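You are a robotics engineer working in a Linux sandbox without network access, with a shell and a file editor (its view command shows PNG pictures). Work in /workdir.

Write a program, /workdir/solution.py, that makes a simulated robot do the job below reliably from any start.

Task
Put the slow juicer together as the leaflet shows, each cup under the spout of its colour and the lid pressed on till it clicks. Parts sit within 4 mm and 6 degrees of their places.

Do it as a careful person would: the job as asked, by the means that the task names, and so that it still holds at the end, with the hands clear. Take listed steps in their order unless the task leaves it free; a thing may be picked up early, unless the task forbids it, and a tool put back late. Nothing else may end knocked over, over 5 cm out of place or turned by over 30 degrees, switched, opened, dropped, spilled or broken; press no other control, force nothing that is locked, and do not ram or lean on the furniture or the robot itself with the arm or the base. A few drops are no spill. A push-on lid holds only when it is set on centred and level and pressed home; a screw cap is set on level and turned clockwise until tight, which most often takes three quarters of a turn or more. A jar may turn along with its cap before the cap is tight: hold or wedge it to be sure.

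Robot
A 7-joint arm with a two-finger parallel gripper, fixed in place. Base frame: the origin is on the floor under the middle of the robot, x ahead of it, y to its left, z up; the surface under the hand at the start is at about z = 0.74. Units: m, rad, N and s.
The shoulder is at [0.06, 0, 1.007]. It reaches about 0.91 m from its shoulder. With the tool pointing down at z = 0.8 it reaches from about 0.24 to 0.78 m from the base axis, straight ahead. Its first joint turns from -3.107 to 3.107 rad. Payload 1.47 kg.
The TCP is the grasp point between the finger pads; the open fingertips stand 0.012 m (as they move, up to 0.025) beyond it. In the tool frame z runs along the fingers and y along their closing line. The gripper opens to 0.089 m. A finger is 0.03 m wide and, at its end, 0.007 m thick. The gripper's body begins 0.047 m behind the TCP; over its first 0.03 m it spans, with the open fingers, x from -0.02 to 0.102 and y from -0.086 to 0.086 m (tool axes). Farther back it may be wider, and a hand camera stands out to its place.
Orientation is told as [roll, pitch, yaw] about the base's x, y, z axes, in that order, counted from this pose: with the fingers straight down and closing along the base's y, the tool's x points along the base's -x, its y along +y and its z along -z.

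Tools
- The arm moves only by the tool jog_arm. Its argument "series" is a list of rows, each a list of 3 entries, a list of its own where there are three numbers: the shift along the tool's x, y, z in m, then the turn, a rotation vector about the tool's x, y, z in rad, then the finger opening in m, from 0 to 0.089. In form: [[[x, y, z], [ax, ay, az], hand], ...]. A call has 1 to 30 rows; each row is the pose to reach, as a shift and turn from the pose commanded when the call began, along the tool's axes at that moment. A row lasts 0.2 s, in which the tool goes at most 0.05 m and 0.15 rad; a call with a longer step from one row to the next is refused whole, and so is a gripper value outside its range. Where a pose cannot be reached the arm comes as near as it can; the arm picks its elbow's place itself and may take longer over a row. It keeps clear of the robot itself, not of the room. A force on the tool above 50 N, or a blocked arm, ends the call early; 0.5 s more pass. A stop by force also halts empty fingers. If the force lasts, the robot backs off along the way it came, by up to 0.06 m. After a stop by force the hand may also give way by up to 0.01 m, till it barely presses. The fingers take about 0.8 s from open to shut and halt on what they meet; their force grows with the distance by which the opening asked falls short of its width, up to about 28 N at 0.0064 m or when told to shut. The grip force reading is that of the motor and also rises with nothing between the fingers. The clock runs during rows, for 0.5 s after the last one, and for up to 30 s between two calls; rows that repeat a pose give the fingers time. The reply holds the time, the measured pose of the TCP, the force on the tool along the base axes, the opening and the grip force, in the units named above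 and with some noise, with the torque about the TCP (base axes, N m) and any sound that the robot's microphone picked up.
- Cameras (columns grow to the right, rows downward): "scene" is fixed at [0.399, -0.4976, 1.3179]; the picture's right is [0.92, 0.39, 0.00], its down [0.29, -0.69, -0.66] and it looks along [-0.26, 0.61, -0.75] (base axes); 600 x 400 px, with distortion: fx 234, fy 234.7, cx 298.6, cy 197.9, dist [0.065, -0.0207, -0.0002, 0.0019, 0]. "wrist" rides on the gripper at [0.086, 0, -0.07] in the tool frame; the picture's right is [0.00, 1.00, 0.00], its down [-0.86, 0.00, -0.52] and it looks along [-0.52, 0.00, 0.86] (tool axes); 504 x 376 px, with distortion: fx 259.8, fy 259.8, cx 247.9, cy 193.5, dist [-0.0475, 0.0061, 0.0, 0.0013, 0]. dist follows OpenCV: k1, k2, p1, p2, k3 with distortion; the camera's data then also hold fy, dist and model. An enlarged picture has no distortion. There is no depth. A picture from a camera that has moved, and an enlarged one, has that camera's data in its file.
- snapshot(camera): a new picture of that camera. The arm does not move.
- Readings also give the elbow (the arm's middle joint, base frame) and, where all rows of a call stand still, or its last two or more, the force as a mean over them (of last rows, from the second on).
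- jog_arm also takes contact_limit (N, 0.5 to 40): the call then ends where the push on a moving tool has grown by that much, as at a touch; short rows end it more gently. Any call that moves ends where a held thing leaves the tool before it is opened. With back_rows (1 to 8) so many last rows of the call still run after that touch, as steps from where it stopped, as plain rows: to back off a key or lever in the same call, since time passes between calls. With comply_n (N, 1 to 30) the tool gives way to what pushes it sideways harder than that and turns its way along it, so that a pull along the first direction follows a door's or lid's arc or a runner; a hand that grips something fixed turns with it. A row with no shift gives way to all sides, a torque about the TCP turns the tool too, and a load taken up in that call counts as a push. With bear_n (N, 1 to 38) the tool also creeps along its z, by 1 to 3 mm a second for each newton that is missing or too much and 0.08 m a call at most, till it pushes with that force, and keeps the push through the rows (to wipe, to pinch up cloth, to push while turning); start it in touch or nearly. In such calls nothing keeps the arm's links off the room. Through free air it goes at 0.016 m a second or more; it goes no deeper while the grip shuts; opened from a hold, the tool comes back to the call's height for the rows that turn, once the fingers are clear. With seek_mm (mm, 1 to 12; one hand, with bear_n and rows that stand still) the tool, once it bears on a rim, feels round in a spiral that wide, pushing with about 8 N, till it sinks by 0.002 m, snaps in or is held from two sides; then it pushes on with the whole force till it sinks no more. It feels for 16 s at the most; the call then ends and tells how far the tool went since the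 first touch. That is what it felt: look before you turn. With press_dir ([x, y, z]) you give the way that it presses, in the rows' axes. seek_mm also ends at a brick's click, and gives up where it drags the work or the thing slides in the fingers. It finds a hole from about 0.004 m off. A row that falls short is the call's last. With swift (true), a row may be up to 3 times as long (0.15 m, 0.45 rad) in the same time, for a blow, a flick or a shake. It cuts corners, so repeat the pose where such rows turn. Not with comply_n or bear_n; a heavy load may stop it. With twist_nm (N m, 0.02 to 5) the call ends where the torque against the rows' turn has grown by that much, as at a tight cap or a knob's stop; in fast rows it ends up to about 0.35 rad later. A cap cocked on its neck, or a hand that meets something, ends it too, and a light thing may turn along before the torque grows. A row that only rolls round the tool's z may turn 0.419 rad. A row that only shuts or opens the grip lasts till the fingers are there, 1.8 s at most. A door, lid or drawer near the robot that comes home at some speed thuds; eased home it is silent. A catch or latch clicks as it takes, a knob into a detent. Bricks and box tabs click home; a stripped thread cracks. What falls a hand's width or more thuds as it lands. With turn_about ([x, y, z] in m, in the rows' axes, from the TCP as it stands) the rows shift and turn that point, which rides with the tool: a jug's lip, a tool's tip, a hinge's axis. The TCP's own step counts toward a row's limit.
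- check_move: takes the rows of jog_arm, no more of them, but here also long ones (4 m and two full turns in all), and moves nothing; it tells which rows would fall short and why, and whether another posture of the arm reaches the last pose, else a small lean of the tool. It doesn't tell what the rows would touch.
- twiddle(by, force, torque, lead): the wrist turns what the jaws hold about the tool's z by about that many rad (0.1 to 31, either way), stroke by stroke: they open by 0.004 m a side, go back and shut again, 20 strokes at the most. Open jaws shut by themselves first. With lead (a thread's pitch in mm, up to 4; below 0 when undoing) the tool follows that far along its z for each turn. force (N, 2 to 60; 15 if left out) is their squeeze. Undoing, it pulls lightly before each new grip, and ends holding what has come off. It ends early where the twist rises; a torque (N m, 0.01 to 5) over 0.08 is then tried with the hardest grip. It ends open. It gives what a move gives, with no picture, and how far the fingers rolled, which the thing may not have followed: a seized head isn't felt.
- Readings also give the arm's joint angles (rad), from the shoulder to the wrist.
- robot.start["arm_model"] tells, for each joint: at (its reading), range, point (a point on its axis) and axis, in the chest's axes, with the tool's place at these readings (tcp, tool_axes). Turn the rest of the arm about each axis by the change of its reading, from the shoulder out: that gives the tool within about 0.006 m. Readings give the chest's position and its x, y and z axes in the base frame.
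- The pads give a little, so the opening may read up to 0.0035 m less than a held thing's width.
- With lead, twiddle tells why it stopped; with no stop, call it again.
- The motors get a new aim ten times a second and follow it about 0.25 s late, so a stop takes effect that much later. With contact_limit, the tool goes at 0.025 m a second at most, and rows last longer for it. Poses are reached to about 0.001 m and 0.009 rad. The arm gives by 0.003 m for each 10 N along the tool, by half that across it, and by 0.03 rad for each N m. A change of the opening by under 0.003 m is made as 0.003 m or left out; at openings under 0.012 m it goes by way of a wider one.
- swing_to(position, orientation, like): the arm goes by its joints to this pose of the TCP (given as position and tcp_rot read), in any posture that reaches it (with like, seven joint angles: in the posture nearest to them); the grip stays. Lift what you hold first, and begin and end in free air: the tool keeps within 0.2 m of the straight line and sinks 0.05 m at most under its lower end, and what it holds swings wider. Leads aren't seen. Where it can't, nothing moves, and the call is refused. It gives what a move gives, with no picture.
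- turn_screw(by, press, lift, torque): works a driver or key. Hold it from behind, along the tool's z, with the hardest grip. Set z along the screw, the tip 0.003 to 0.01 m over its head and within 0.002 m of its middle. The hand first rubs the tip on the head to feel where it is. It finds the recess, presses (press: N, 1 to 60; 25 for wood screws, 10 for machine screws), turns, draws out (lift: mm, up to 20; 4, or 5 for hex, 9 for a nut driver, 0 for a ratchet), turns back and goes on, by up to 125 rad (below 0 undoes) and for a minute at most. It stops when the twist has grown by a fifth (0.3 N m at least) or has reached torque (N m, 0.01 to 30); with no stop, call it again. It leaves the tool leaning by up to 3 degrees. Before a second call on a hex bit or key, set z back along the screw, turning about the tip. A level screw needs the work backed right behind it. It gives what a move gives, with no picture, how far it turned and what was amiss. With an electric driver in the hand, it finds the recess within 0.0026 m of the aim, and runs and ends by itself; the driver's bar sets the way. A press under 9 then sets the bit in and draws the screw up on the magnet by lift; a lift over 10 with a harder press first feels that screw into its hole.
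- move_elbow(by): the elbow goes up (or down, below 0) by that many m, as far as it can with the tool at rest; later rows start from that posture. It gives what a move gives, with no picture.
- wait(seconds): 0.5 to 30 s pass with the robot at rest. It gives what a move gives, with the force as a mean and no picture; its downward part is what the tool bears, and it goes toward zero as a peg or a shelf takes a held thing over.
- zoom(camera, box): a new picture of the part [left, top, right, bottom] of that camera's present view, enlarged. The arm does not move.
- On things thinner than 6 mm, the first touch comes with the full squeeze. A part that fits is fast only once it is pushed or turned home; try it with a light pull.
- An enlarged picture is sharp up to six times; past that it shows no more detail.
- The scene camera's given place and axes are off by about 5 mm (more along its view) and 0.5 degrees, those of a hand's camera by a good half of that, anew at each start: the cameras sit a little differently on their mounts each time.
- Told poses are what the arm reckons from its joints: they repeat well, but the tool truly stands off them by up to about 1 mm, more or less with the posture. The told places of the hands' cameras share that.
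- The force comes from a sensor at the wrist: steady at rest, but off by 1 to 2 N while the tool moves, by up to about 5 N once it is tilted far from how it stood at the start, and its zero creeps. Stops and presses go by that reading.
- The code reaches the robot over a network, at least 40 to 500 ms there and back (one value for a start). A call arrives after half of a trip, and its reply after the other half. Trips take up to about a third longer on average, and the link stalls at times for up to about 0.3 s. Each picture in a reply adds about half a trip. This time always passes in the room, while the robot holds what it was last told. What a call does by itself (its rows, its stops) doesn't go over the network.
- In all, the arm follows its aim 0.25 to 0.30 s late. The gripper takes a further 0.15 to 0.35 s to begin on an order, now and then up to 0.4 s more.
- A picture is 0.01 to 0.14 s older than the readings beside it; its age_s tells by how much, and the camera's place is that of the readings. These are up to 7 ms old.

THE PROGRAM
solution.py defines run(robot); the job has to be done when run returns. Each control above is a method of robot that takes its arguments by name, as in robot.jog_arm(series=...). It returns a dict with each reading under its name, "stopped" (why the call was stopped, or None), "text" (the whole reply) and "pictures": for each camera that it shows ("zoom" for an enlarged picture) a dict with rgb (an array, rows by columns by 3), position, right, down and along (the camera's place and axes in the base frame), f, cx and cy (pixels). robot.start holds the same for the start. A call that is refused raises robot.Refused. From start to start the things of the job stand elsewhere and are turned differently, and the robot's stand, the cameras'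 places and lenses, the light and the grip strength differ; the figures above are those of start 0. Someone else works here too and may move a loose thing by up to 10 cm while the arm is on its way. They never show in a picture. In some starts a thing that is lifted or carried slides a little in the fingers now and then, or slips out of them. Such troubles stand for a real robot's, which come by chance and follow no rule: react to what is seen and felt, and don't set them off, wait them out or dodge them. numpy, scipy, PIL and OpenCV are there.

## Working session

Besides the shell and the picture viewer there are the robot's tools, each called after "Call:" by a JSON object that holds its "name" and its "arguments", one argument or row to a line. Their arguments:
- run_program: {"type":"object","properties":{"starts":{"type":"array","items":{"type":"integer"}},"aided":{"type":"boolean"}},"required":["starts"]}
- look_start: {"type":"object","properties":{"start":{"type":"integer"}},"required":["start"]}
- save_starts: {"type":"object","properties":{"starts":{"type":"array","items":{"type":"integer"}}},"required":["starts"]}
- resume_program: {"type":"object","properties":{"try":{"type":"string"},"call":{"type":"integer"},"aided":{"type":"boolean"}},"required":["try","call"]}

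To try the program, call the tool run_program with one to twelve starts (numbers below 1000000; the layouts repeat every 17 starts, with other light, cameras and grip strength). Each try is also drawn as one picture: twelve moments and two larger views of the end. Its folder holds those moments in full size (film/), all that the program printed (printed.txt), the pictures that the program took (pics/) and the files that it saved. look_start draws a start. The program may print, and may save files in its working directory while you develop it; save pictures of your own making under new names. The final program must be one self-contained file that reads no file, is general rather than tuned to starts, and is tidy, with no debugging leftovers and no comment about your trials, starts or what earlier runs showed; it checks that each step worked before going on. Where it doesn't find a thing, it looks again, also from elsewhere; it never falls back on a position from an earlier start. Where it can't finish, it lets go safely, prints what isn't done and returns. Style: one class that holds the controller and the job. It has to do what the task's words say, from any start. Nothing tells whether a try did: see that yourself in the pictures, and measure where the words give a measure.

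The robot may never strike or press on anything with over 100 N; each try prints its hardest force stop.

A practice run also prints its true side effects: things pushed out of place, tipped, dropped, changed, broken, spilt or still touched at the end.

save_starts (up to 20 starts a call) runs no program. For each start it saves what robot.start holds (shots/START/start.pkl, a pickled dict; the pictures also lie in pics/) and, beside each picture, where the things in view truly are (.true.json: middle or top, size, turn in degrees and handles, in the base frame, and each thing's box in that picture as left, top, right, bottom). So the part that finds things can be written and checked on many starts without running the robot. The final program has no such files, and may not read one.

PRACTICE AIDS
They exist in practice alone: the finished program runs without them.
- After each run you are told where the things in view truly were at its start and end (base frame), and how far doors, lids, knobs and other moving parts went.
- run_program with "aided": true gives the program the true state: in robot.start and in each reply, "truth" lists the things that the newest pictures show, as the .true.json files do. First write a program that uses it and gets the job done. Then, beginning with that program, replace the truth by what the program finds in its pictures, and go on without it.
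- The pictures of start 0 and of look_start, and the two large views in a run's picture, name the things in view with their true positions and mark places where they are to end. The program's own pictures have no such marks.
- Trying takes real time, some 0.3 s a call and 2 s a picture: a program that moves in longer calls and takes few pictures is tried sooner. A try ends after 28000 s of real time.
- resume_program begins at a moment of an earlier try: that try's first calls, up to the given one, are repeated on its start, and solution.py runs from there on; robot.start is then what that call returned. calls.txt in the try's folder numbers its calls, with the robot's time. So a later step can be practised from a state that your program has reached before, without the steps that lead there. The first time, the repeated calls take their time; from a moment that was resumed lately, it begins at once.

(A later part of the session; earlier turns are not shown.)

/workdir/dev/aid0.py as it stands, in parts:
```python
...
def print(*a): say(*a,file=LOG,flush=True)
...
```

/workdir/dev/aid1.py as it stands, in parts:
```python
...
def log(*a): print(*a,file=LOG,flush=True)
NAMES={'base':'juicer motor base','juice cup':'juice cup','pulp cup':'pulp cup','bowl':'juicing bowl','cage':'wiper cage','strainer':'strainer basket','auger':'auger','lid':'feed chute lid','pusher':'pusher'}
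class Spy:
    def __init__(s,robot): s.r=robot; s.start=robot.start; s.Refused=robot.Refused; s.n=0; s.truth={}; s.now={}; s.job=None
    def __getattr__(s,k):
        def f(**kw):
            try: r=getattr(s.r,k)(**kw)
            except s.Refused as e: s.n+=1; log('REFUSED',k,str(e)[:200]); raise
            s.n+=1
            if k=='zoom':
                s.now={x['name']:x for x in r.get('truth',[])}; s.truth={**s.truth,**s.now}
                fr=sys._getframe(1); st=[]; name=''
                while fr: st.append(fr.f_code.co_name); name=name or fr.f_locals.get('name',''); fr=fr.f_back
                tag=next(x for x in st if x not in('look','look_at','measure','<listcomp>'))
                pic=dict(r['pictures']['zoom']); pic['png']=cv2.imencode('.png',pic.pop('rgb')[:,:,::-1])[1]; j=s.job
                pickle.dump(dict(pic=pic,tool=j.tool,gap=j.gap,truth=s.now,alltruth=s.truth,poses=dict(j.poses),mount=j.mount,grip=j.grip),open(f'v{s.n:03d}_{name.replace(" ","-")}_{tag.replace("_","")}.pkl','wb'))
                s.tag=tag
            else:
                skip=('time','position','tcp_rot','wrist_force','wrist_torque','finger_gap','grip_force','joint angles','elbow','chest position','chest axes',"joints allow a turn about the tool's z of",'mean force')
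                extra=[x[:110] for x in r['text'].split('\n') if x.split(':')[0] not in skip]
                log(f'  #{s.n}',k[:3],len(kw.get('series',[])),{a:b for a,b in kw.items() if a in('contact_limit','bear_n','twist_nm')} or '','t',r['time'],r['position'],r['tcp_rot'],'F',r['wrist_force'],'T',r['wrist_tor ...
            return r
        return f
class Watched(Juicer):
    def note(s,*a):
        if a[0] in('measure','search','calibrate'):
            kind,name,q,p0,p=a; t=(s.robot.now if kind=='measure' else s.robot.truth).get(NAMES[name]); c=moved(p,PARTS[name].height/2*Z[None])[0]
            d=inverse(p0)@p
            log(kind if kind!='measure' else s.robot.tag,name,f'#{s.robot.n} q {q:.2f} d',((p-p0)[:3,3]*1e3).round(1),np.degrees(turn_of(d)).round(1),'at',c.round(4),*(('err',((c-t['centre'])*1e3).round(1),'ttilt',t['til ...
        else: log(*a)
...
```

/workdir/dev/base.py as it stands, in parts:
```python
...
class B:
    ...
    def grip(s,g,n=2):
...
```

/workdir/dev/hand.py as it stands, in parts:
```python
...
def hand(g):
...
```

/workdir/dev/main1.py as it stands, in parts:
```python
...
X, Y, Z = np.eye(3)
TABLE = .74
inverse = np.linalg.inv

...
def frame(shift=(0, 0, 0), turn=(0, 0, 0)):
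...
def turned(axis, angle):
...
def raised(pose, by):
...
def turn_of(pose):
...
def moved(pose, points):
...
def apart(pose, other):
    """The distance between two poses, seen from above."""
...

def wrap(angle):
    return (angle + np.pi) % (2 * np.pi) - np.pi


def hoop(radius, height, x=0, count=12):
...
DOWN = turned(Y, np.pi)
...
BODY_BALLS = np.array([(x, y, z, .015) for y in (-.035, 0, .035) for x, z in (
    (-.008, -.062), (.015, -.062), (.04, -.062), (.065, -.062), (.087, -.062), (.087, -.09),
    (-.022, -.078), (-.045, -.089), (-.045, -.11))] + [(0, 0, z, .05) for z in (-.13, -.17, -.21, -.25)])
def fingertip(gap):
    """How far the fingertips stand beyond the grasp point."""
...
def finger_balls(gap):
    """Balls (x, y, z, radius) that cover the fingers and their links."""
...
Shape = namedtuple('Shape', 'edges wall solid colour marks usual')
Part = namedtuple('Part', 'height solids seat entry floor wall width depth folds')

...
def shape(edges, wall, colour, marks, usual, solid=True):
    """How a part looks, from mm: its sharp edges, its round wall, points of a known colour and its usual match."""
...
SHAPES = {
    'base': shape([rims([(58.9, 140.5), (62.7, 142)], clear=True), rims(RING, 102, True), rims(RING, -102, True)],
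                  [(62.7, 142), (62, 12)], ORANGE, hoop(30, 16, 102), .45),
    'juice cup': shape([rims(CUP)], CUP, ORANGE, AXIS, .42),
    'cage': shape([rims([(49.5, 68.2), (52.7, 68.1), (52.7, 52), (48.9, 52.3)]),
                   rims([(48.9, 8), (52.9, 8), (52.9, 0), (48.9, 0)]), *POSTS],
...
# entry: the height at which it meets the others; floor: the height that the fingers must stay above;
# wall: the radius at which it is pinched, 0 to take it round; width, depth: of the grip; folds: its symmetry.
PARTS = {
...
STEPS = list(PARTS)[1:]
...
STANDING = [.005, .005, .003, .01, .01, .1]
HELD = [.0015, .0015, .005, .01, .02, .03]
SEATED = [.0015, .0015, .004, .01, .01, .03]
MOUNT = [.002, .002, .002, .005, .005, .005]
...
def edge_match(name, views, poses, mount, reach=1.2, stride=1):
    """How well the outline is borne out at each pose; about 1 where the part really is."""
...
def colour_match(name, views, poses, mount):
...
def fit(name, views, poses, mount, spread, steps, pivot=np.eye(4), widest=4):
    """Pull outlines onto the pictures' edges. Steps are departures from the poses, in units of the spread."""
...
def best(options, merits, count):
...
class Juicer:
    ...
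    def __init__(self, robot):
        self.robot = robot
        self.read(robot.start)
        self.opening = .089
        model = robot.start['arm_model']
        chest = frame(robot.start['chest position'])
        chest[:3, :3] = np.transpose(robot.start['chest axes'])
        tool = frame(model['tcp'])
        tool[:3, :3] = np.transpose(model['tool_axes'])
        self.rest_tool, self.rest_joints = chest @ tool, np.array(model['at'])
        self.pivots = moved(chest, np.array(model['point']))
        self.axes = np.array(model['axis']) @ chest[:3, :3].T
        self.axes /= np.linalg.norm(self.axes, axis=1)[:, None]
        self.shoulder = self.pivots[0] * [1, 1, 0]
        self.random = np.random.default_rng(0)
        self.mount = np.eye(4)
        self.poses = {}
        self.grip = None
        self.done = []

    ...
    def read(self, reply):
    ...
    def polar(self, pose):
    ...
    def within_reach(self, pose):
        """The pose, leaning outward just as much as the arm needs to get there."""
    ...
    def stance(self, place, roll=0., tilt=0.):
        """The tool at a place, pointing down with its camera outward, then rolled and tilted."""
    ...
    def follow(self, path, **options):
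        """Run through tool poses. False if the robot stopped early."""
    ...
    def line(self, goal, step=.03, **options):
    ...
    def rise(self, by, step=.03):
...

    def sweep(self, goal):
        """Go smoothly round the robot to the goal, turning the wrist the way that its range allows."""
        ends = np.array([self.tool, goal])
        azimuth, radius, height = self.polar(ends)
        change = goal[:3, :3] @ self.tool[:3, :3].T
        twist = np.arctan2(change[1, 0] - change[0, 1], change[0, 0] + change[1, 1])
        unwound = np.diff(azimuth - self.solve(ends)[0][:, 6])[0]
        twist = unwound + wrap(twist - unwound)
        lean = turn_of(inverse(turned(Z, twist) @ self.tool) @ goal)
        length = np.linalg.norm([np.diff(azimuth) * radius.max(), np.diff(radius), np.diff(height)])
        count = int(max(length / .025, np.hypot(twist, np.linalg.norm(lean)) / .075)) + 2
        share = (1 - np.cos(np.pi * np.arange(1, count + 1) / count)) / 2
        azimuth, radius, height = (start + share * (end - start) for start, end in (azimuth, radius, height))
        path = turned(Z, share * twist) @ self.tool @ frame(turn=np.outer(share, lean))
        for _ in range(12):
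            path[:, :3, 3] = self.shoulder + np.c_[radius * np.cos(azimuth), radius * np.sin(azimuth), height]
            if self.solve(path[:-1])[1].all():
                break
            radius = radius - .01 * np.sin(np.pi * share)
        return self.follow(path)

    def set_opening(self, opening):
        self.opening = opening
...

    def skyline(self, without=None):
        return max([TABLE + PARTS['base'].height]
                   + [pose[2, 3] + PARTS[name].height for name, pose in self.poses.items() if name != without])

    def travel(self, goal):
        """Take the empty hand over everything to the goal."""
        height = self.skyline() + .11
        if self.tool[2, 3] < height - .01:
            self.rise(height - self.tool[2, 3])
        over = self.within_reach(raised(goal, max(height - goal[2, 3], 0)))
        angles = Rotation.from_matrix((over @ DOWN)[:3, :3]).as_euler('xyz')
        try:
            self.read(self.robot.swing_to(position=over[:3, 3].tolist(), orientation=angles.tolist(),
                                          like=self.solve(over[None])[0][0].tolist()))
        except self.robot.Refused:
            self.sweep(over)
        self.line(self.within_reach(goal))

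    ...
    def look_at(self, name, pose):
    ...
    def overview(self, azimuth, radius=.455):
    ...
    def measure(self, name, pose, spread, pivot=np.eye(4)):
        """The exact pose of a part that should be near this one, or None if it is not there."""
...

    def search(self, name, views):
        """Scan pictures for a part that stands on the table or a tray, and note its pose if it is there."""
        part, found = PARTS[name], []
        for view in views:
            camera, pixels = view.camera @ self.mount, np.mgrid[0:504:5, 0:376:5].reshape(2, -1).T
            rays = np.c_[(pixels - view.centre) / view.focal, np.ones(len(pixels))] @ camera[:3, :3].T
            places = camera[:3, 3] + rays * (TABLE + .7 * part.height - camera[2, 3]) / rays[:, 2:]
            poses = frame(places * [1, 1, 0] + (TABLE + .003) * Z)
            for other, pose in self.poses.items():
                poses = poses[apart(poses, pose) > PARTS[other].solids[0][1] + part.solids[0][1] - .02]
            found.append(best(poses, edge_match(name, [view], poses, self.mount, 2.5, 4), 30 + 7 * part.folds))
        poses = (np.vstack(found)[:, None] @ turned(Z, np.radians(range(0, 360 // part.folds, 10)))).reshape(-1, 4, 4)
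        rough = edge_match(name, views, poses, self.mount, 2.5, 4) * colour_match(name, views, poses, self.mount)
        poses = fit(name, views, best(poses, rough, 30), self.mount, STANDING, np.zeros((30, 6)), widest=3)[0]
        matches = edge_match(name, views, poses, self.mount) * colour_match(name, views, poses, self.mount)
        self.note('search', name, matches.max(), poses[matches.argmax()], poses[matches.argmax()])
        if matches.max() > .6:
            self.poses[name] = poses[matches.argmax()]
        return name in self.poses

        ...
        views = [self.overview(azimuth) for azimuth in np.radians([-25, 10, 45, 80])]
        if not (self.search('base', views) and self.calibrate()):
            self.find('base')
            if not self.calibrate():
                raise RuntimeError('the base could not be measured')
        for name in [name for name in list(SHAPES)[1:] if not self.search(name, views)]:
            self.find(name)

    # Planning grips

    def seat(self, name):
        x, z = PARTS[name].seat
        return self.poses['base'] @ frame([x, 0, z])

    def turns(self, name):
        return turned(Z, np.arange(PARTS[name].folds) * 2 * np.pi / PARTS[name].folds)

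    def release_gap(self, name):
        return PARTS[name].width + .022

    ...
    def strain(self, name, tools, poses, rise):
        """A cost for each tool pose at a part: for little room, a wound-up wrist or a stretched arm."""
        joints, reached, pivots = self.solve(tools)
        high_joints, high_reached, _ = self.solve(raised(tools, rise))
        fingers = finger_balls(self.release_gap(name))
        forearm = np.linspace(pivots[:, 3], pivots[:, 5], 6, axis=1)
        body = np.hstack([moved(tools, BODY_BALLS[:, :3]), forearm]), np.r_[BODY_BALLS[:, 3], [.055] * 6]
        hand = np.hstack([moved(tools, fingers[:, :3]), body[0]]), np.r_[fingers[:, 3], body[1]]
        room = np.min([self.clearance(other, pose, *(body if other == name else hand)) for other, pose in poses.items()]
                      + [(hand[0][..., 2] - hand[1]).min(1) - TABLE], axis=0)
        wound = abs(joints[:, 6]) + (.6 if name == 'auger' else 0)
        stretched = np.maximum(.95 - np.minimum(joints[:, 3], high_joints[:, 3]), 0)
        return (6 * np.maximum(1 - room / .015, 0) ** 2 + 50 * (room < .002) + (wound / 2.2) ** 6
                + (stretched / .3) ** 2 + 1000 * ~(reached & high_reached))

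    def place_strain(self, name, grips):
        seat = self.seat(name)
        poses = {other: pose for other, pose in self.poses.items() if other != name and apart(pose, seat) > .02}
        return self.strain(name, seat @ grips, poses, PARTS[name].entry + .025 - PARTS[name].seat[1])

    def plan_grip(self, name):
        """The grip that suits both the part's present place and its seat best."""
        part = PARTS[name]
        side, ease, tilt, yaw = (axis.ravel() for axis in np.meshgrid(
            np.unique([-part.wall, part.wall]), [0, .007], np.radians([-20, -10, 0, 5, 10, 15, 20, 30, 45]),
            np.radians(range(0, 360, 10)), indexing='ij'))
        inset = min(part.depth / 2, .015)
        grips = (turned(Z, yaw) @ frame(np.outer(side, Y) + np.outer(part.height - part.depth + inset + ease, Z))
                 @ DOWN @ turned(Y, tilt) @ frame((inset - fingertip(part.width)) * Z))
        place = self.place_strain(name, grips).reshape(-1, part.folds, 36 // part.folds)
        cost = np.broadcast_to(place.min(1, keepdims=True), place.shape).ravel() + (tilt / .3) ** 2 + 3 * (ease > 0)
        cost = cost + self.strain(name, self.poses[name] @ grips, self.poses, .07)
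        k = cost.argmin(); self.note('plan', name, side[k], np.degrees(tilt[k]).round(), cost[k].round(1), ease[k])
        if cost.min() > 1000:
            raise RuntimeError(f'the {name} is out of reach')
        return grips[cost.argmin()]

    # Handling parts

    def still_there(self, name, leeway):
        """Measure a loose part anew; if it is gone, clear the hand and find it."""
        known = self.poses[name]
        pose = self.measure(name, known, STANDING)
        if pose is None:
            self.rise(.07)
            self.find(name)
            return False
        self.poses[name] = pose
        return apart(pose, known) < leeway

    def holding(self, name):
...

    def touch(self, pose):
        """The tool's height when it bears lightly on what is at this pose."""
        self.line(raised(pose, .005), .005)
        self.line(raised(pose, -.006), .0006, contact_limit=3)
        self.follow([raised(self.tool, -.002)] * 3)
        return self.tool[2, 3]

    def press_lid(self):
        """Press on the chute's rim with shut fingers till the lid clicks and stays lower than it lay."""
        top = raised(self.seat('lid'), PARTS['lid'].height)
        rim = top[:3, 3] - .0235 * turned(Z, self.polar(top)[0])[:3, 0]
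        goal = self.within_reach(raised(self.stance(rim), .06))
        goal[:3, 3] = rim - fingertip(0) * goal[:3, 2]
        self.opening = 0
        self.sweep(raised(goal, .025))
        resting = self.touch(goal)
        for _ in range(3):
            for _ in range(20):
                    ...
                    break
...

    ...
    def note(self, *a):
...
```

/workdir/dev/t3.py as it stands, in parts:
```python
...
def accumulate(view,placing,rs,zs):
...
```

```bash
cd /workdir && cp dev/main1.py dev/main2.py && python - <<'EOF'
p='/workdir/dev/main2.py'; s=open(p).read()
def rep(a,b,n=1):
    global s
    assert s.count(a)==n,(a,s.count(a)); s=s.replace(a,b)
def between(a,b,new):
    global s
    i=s.index(a); j=s.index(b,i); s=s[:i]+new+s[j:]
rep("'height solids seat entry floor wall width depth folds'","'height solids seat entry floor wall width depth folds lying'")
between("# wall: the radius at which","STEPS =",'''# wall: the radius at which it is pinched, 0 to take it round; width, depth: of the grip; folds: its symmetry;
# lying: its tilt and the height of its middle when it lies on its side.
PARTS = {
    'base': Part(.166, [(0, .063, 0, .143), (.03, .04, 0, .16), (-.03, .04, 0, .16), (.09, .06, 0, .016),
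                        (-.09, .06, 0, .016)], (0, 0), 0, 0, 0, 0, 0, 1, (1.57, .063)),
    'juice cup': Part(.095, [(0, .029, 0, .095)], (.102, .012), .016, 0, 0, .057, .024, 36, (1.55, .028)),
    'pulp cup': Part(.095, [(0, .029, 0, .095)], (-.102, .012), .016, 0, 0, .057, .024, 36, (1.55, .028)),
    'bowl': Part(.058, [(0, .058, 0, .058), (.08, .018, 0, .025), (-.08, .02, 0, .03)],
                 (0, .135), .166, .160, .0562, .005, .028, 1, (1.57, .058)),
    'cage': Part(.068, [(0, .053, 0, .068)], (0, .139), .193, .193, .0513, .006, .020, 6, (1.57, .053)),
    'strainer': Part(.082, [(0, .047, 0, .082)], (0, .139), .207, .207, .0447, .007, .018, 36, (1.31, .039)),
    'auger': Part(.091, [(0, .031, 0, .065), (0, .011, 0, .091)], (0, .143), .221, 0, 0, .022, .019, 36, (1.45, .03)),
    'lid': Part(.125, [(0, .063, 0, .057), (0, .026, 0, .125)], (0, .1845), .193, 0, 0, .051, .040, 36, (1.72, .054)),
    'pusher': Part(.088, [(0, .026, 0, .088)], (0, .2415), .308, .308, 0, .052, .019, 36, (1.48, .024)),
}
''')
rep("HELD = [","FALLEN = [.005, .005, .005, .06, .06, .1]\nHELD = [")
rep('''def wrap(angle):''','''def tilt_of(pose):
    return np.arccos(pose[..., 2, 2].clip(-1, 1))


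def wrap(angle):''')
rep('''    def sweep(self, goal):
        """Go smoothly round the robot to the goal, turning the wrist the way that its range allows."""''','''    def arc(self, goal, step=.015):
        """A smooth path round the robot to the goal, turning the wrist the way that its range allows."""''')
rep("count = int(max(length / .025, np.hypot(twist, np.linalg.norm(lean)) / .075)) + 2","count = int(max(length / step, np.hypot(twist, np.linalg.norm(lean)) / .075)) + 2")
rep('''        return self.follow(path)

    def set_opening''','''        return path

    def set_opening''')
between("    def skyline(","    def travel(","")
rep("        height = self.skyline() + .11\n","""        height = .11 + max([TABLE + PARTS['base'].height]
                           + [pose[2, 3] + PARTS[name].height for name, pose in self.poses.items()])
""")
rep("            self.sweep(over)\n","            self.follow(self.arc(over, .025))\n")
between("    def search(","    # Planning grips",'''    def scan(self, name, views, attitudes, height, spacing):
        """Likely poses of a part that rests on the table or a tray in these attitudes, its middle at this height."""
        part, found = PARTS[name], []
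        for view in views:
            camera, pixels = view.camera @ self.mount, np.mgrid[0:504:spacing, 0:376:spacing].reshape(2, -1).T
            rays = np.c_[(pixels - view.centre) / view.focal, np.ones(len(pixels))] @ camera[:3, :3].T
            middles = frame(camera[:3, 3] + rays * (TABLE + .003 + height - camera[2, 3]) / rays[:, 2:])
            for other, pose in self.poses.items():
                middles = middles[apart(middles, pose) > PARTS[other].solids[0][1] + part.solids[0][1] - .02]
            poses = (middles[:, None] @ attitudes @ frame(-part.height / 2 * Z)).reshape(-1, 4, 4)
            found.append(best(poses, edge_match(name, [view], poses, self.mount, spacing / 2, 4), 30 + 7 * part.folds))
        return np.vstack(found)

    def standing(self, name, views):
        return self.scan(name, views, np.eye(4), PARTS[name].height / 2, 5)

    def lying(self, name, views):
        tilt, height = PARTS[name].lying
        return self.scan(name, views, turned(Z, np.radians(range(0, 360, 15))) @ turned(Y, tilt), height, 8)

    def lodged(self, name, views):
        """Likely poses of a part that is caught askew on or in its seat."""
        middle = frame(PARTS[name].height / 2 * Z)
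        shifts, turns = self.random.normal(size=(2, 20000, 3)) * self.random.uniform(size=(20000, 1))
        poses = self.seat(name) @ middle @ frame(shifts * [.02, .02, 0] + abs(shifts) * .06 * Z, turns * [.4, .4, 0])
        poses = poses @ inverse(middle)
        return best(poses, edge_match(name, views, poses, self.mount, 3, 4), 100)

    def search(self, name, views, kinds, spread):
        """Try guesses of these kinds against the pictures, and note the part's pose if one is borne out."""
        part, fits = PARTS[name], []
        for kind in kinds:
            poses = (kind(name, views)[:, None] @ turned(Z, np.radians(range(0, 360 // part.folds, 10)))).reshape(-1, 4, 4)
            rough = edge_match(name, views, poses, self.mount, 2.5, 4) * colour_match(name, views, poses, self.mount)
            fits.append(fit(name, views, best(poses, rough, 30), self.mount, spread, np.zeros((30, 6)),
                            frame(part.height / 2 * Z))[0])
        poses = np.vstack(fits)
        matches = edge_match(name, views, poses, self.mount) * colour_match(name, views, poses, self.mount)
        self.note('search', name, matches.max(), poses[matches.argmax()], poses[matches.argmax()], matches.reshape(-1, 30).max(1))
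        if matches.max() > .6:
            self.poses[name] = poses[matches.argmax()]
        return name in self.poses

    def find(self, name):
        """Look for a part round the hand's present place, then all over the table."""
        kinds = [self.standing] if name == 'base' else [self.standing, self.lying, self.lodged]
        azimuth, radius, _ = self.polar(self.tool)
        stands = [(azimuth, np.clip(radius - .08, .32, .55))]
        stands += [(azimuth, radius) for radius in (.4, .52) for azimuth in np.radians([-25, 30, 85])]
        for azimuth, radius in stands:
            views = [self.overview(azimuth + side, radius) for side in (-.3, 0, .3)]
            if self.search(name, views, kinds, FALLEN):
                return
        raise RuntimeError(f'the {name} was not found')

    def calibrate(self):
        """Measure the base from four sides, and with it how the camera sits on the hand."""
        views = []
        top = self.poses['base'][:3, 3] + .14 * Z
        for roll, tilt in ((-2.2, 0), (-.7, .4), (.8, -.1), (2.3, .25)):
            self.travel(self.stance(top, roll, tilt) @ frame([.01, 0, -.16]))
            views.append(self.look_at('base', self.poses['base']))
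        level = levelled(self.poses['base'])
        poses, mounts, _ = fit('base', views, level @ turned(Z, [0, np.pi]), self.mount,
                               [.005, .005, .003, 0, 0, .05] + MOUNT, np.zeros((2, 12)), widest=7)
        k = np.argmax(colour_match('base', views, poses, mounts))
        self.poses['base'], self.mount = poses[k], mounts[k]
        match = edge_match('base', views, poses[k:k + 1], self.mount)[0]
        self.note('calibrate', 'base', match, level, poses[k])
        return match > .8

    def survey(self):
        views = [self.overview(azimuth) for azimuth in np.radians([-25, 10, 45, 80])]
        if not (self.search('base', views, [self.standing], STANDING) and self.calibrate()):
            self.poses.clear()
            self.find('base')
            if not self.calibrate():
                raise RuntimeError('the base could not be measured')
        for name in [name for name in list(SHAPES)[1:] if not self.search(name, views, [self.standing], STANDING)]:
            self.find(name)

''')
rep('''def wrap(angle):''','''def levelled(pose):
    return frame(pose[:3, 3], np.arctan2(pose[1, 0] - pose[0, 1], pose[0, 0] + pose[1, 1]) * Z)


def wrap(angle):''')
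between("    def turns(","    def release_gap","")
between("        wound = abs(","    def touch(",'''        wound = abs(joints[:, 6]) + (.6 if name == 'auger' else 0)
        stretched = np.maximum(.95 - np.minimum(joints[:, 3], high_joints[:, 3]), 0)
        return (6 * np.maximum(1 - room / .015, 0) ** 2 + 50 * (room < .002) + (tilt_of(tools @ DOWN) / .42) ** 2
                + (wound / 2.2) ** 6 + (stretched / .3) ** 2 + 1000 * ~(reached & high_reached))

    def place_strain(self, name, place, grips):
        poses = {other: pose for other, pose in self.poses.items() if other != name and apart(pose, place) > .02}
        return self.strain(name, place @ grips, poses, PARTS[name].entry + .025 - PARTS[name].seat[1])

    def plan_grip(self, name, place, folds):
        """The grip that suits both the part as it is and a place, where it may be set in so many turns."""
        part, pose = PARTS[name], self.poses[name]
        tilts = [-20, -10, 0, 5, 10, 15, 20, 30, 45] if tilt_of(pose) < TOPPLED else range(-70, 90, 10)
        side, ease, tilt, yaw = (axis.ravel() for axis in np.meshgrid(
            np.unique([-part.wall, part.wall]), [0, .007], np.radians(tilts), np.radians(range(0, 360, 10)), indexing='ij'))
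        inset = min(part.depth / 2, .015)
        grips = (turned(Z, yaw) @ frame(np.outer(side, Y) + np.outer(part.height - part.depth + inset + ease, Z))
                 @ DOWN @ turned(Y, tilt) @ frame((inset - fingertip(part.width)) * Z))
        placing = self.place_strain(name, place, grips).reshape(-1, folds, 36 // folds)
        cost = np.broadcast_to(placing.min(1, keepdims=True), placing.shape).ravel() + 3 * (ease > 0)
        cost = cost + self.strain(name, pose @ grips, self.poses, .07)
        k = cost.argmin(); self.note('plan', name, side[k], np.degrees(tilt[k]).round(), cost[k].round(1), ease[k])
        if cost.min() > 1000:
            raise RuntimeError(f'the {name} is out of reach')
        return grips[cost.argmin()]

    def easiest(self, name, place, folds):
        """The turn of a place in which the held part is best set there."""
        turns = turned(Z, np.arange(folds) * 2 * np.pi / folds)
        return place @ turns[np.argmin(self.place_strain(name, place, turns @ self.grip))]

    def headroom(self, name, tools):
        """For each tool pose, the least height at which the hand and the held part clear everything."""
        hull = np.vstack([hoop(radius, end, middle) for middle, radius, *ends in PARTS[name].solids for end in ends])
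        balls = np.vstack([np.c_[moved(inverse(self.grip), hull), np.zeros(len(hull))], finger_balls(self.gap), BODY_BALLS])
        points = moved(tools, balls[:, :3])
        ground = np.full(points.shape[:2], TRAY_RIM)
        for other in self.poses.keys() - {name}:
            x, y, _ = np.moveaxis(moved(inverse(self.poses[other]), points), -1, 0)
            for middle, radius, _, top in PARTS[other].solids:
                near = np.hypot(x - middle, y) < radius + balls[:, 3] + .03
                ground = np.maximum(ground, near * (self.poses[other][2, 3] + top))
        return tools[:, 2, 3] + (ground + .028 + balls[:, 3] - points[..., 2]).max(1)

    # Handling parts

    def still_there(self, name, leeway):
        """Measure a loose part anew, and forget it if it is gone. False if it has moved by more than the leeway."""
        known = self.poses.pop(name)
        upright = tilt_of(known) < .06
        pose = self.measure(name, levelled(known) if upright else known, STANDING if upright else FALLEN,
                            frame(PARTS[name].height / 2 * Z))
        if pose is None:
            return False
        self.poses[name] = pose
        return apart(pose, known) < leeway

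    def holding(self, name):
        return self.grip is not None and self.opening + .0015 < self.gap < PARTS[name].width + .0035

    def pick(self, name, grip):
        part = PARTS[name]
        approach = frame((part.depth + .015) * Z) @ grip
        self.opening = self.release_gap(name)
        start = self.poses[name] @ approach
        self.travel(raised(start, self.poses[name][2, 3] + .175 - start[2, 3]))
        if not self.still_there(name, .015):
            return False
        start, goal = self.poses[name] @ approach, self.poses[name] @ grip
        free = self.line(start, .01, contact_limit=8) and self.line(goal, .003, contact_limit=5)
        if self.still_there(name, .004) and free:
            self.set_opening(0 if part.wall else part.width - .004)
            self.grip = inverse(self.poses[name]) @ self.tool
            if self.holding(name):
                return True
            self.grip = None
            self.set_opening(self.release_gap(name))
        self.line(raised(start, max(self.tool[2, 3] - start[2, 3], 0)), .01)
        return False

    def check_grip(self, name):
        """Measure how the part sits in the fingers now. False if it is lost or cannot be made out."""
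        pivot = frame(self.grip[:3, 3]) @ turned(Z, np.arctan2(-self.grip[0, 1], self.grip[1, 1]))
        self.poses[name] = self.tool @ inverse(self.grip)
        for doubt in (1, 3):
            pose = self.measure(name, self.poses[name], doubt * np.array(HELD), pivot) if self.holding(name) else None
            if pose is not None:
                self.poses[name], self.grip = pose, inverse(pose) @ self.tool
                return True
        return False

    def carry(self, name, place):
        """Bring the held part above a place, no higher than the things on the way require. False if it is lost."""
        path = self.arc(place @ self.grip)
        levels = np.maximum.accumulate(np.maximum(self.headroom(name, path), self.tool[2, 3]))
        for k in (np.argmax(np.arange(len(path)) * (levels[-1] - levels)), -1):
            goal = self.within_reach(raised(path[k], levels[k] - path[k, 2, 3]))
            if not (self.rise(levels[k] - self.tool[2, 3], .015) and self.follow(self.arc(goal)) and self.holding(name)):
                return False
            self.check_grip(name)
        return True

    def lower(self, name, pose, step, force):
        """Bring the held part to a pose, as far as the fingers have room. Tells how much of the way is left."""
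        goal, fingers = pose @ self.grip, finger_balls(PARTS[name].width)
        lowest = (moved(goal, fingers[:, :3])[:, 2] - fingers[:, 3]).min()
        goal = raised(goal, max(self.poses['base'][2, 3] + PARTS[name].floor + .002 - lowest, 0))
        self.line(goal, step, contact_limit=force)
        return self.tool[2, 3] - goal[2, 3]

    def insert(self, name, seat):
        """Lower the held part into its seat, trying a little to each side where it catches."""
        entry = raised(seat, PARTS[name].entry + .006 - PARTS[name].seat[1])
        nudges = frame(np.vstack([0 * Z, hoop(.0012, 0, count=4), hoop(.0025, 0, count=6)]))
        for nudge, allowed in zip(nudges, np.linspace(.004, .009, len(nudges))):
            self.lower(name, raised(entry, .012), .005, 5)
            if not self.check_grip(name):
                return False
            for _ in range(3):
                self.line(nudge @ entry @ self.grip, .005)
                if apart(self.tool @ inverse(self.grip), nudge @ entry) < .0005:
                    break
            left, before = self.lower(name, nudge @ seat, .002, 4), self.grip
            if not self.check_grip(name):
                return False
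            left -= (self.grip - before)[2, 3]
            self.note('left', name, round(left * 1e3, 1))
            if self.mesh_auger(seat) if name == 'auger' else left < allowed:
                return True
        return False

    def mesh_auger(self, seat):
        """Turn the auger till it drops onto the hex shaft, then set it in the middle of its play."""
        way = 1 if self.reply['joint angles'][6] > 0 else -1
        home = (seat @ self.grip)[2, 3]

        def spun(angles):
            return seat @ turned(Z, way * angles) @ inverse(seat) @ self.tool
        for _ in range(8):
            if self.tool[2, 3] < home + .005:
                self.line(raised(self.tool, home + .002 - self.tool[2, 3]), .002, contact_limit=4)
                self.follow(spun(.015 * np.arange(1, 29)), twist_nm=.05)
                self.follow(spun(-.02 * np.arange(1, 10)))
                return True
            self.follow(spun(.03 * np.arange(1, 8)), bear_n=4, twist_nm=.1, press_dir=(-self.tool[2, :3]).tolist())
        return False

    def let_go(self, name):
        self.poses[name], self.grip = self.tool @ inverse(self.grip), None
        self.set_opening(self.release_gap(name))
        self.rise(PARTS[name].depth + .012, .01)
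        self.rise(max(.04, TABLE + .21 - self.tool[2, 3]))

    def put_back(self, name):
        """Stand the held part where it last stood. If it has left the fingers, it has to be looked for."""
        if self.holding(name):
            spot = self.easiest(name, self.spots[name], 36)
            self.carry(name, spot)
            if self.holding(name):
                self.line(raised(spot, -.006) @ self.grip, .004, contact_limit=3)
        lost = not self.holding(name)
        self.let_go(name)
        if lost:
            del self.poses[name]

    def is_seated(self, name, seat):
        del self.poses[name]
        pose = self.measure(name, seat, SEATED)
        if pose is None:
            return False
        self.poses[name], off = pose, inverse(seat) @ pose
        return apart(pose, seat) < .003 and abs(off[2, 3]) < .004 and np.linalg.norm(turn_of(off)) < .07

    def install(self, name):
        """Take a part to its seat, standing it up first if it has fallen over."""
        for _ in range(12):
            if name not in self.poses:
                self.find(name)
            pose = self.poses[name]
            if name not in self.spots or (tilt_of(pose) < .06 and pose[2, 3] < TRAY_RIM):
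                self.spots[name] = frame([*pose[:2, 3], TABLE])
            toppled = tilt_of(pose) >= TOPPLED
            place, folds = (self.spots[name], 36) if toppled else (self.seat(name), PARTS[name].folds)
            if not self.pick(name, self.plan_grip(name, place, folds)):
                continue
            seat = self.easiest(name, place, folds)
            if toppled or not (self.carry(name, seat) and self.insert(name, seat)):
                self.put_back(name)
                continue
            if name == 'auger':
                seat = seat @ turned(Z, turn_of(inverse(seat) @ self.tool @ inverse(self.grip))[2])
            self.let_go(name)
            if self.is_seated(name, seat):
                return
        raise RuntimeError(f'the {name} would not go into its place')

''')
rep("TABLE = .74\n","TABLE, TRAY_RIM = .74, .753\nTOPPLED = .8\n")
rep("        self.poses = {}\n","        self.poses = {}\n        self.spots = {}\n")
rep("        self.sweep(raised(goal, .025))\n","        self.follow(self.arc(raised(goal, .025)))\n")
open(p,'w').write(s)
EOF
grep -n "sweep\|skyline" dev/main2.py; python - <<'EOF'
p='/workdir/dev/aid1.py'; s=open(p).read()
s=s.replace('''        def f(**kw):
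            try: r=getattr(s.r,k)(**kw)
''','''        def f(**kw):
            j=s.job; cut=None
            if k=='jog_arm' and j.grip is not None and s.drops.get(s.part):
                pts=np.array([[0,0,0]]+[x[0] for x in kw['series']]); dist=np.cumsum(np.linalg.norm(np.diff(pts,axis=0),axis=1))
                if dist[-1]>s.drops[s.part][0]:
                    cut=int(np.argmax(dist>s.drops[s.part][0])); s.drops[s.part].pop(0); rows=kw['series'][:cut+4]
                    kw={**kw,'series':[[a,b,c if i<cut else min(j.gap+.012,.089)] for i,(a,b,c) in enumerate(rows)]}
                else: s.drops[s.part][0]-=dist[-1]
            try:
                r=getattr(s.r,k)(**kw)
                if cut is not None:
                    s.n+=1; log('INJECT',s.part,f'#{s.n}',r['position'],r.get('heard'))
                    r=dict(s.r.jog_arm(series=[[[0,0,0],[0,0,0],j.opening]]*3)); r['stopped']='left'
''')
s=s.replace("s.job=None\n","s.job=None; s.part=None; s.drops=plan_drops(robot)\n",1)
s=s.replace("'g',r['finger_gap'],","'g',r['finger_gap'],r['grip_force'],")
s=s.replace("kind,name,q,p0,p=a;","kind,name,q,p0,p=a[:5];")
s=s.replace("if t else ()))","if t else ()),'tilt',np.degrees(tilt_of(p)).round(1),*[np.round(x,2) for x in a[5:]])")
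s=s.replace("class Watched(Juicer):\n","class Watched(Juicer):\n    def install(s,name):\n        s.robot.part=name; super().install(name)\n")
s=s.replace("class Spy:","""def plan_drops(robot):
    g=np.random.default_rng(int(robot.start['pictures']['wrist']['rgb'].sum()))
    return {n:[g.uniform(*DROP_RANGE)] for n in STEPS if g.uniform()<DROP_P.get(n,DROP_P[''])}
class Spy:""")
open('/workdir/dev/aid2.py','w').write(s)
EOF
cat > dev/mk.sh <<'EOF'
#!/bin/bash
# mk.sh "DROP_P dict" "range"
cd /workdir; ( cat dev/main2.py; echo "DROP_P=${1:-{'':0\}}"; echo "DROP_RANGE=${2:-(.05,.6)}"; cat dev/aid2.py ) > solution.py; python -c "import solution; print(solution.DROP_P, solution.DROP_RANGE)"
EOF
chmod +x dev/mk.sh; dev/mk.sh
```

```text
{'': 0} (0.05, 0.6)
```

Call:
{"name": "run_program", "arguments": {
  "starts": [109,103],
  "aided": true
}}

```text
start 109: the program ran to its end; ended at 505 s after 245 calls; force stops 0; side effects: none; picture: runs/021_start109/film.png
truly, at the start (base frame, m): juicer motor base middle [0.356, 0.303, 0.823], turned 113.0 degrees; juice cup middle [0.504, 0.132, 0.792], turned -42.0 degrees; pulp cup middle [0.176, 0.431, 0.792], turned -45.0 degrees; juicing bowl middle [0.216, 0.556, 0.774], turned -45.0 degrees; wiper cage middle [0.062, 0.58, 0.779], turned -45.0 degrees; strainer basket middle [0.6, 0.21, 0.786], turned -42.0 degrees; auger middle [0.58, 0.075, 0.79], turned -42.0 degrees; pusher middle [0.655, -0.023, 0.789], turned 3.0 degrees; feed chute lid middle [0.711, 0.095, 0.807], turned -42.0 degrees; grey drying tray middle [0.158, 0.554, 0.746], turned -45.0 degrees
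truly, at the end (base frame, m): juicer motor base middle [0.356, 0.303, 0.823], turned 113.0 degrees; juice cup middle [0.316, 0.397, 0.799], turned 112.0 degrees; pulp cup middle [0.394, 0.21, 0.799], turned -153.0 degrees; juicing bowl middle [0.355, 0.303, 0.904], turned 113.0 degrees; wiper cage middle [0.355, 0.304, 0.913], turned -66.0 degrees; strainer basket middle [0.356, 0.303, 0.92], turned -20.0 degrees; auger middle [0.356, 0.303, 0.928], turned -7.0 degrees; pusher middle [0.356, 0.302, 1.026], turned 52.0 degrees; feed chute lid middle [0.355, 0.303, 0.985], turned -10.0 degrees

start 103: the program ran to its end; ended at 823 s after 329 calls; force stops 0; side effects: none; picture: runs/021_start103/film.png
truly, at the start (base frame, m): juicer motor base middle [0.345, 0.43, 0.823], turned -45.0 degrees; juice cup middle [0.318, 0.237, 0.787], turned -21.0 degrees; pulp cup middle [0.157, 0.417, 0.787], turned 36.0 degrees; juicing bowl middle [0.146, 0.626, 0.774], turned -45.0 degrees; wiper cage middle [-0.008, 0.651, 0.779], turned -45.0 degrees; strainer basket middle [0.536, 0.274, 0.786], turned -64.0 degrees; auger middle [0.501, 0.125, 0.79], turned -39.0 degrees; pusher middle [0.559, 0.05, 0.789], turned -97.0 degrees; feed chute lid middle [0.632, 0.15, 0.807], turned -39.0 degrees
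truly, at the end (base frame, m): juicer motor base middle [0.345, 0.43, 0.823], turned -45.0 degrees; juice cup middle [0.416, 0.358, 0.799], turned -66.0 degrees; pulp cup middle [0.274, 0.502, 0.799], turned 111.0 degrees; juicing bowl middle [0.346, 0.429, 0.904], turned -46.0 degrees; wiper cage middle [0.345, 0.429, 0.913], turned -108.0 degrees; strainer basket middle [0.346, 0.429, 0.92], turned -53.0 degrees; auger middle [0.577, 0.255, 0.774], turned -112.0 degrees; pusher middle [0.559, 0.05, 0.789], turned -97.0 degrees; feed chute lid middle [0.632, 0.15, 0.807], turned -39.0 degrees
Stopped: the auger would not go into its place. Not done: auger, lid, pusher
```

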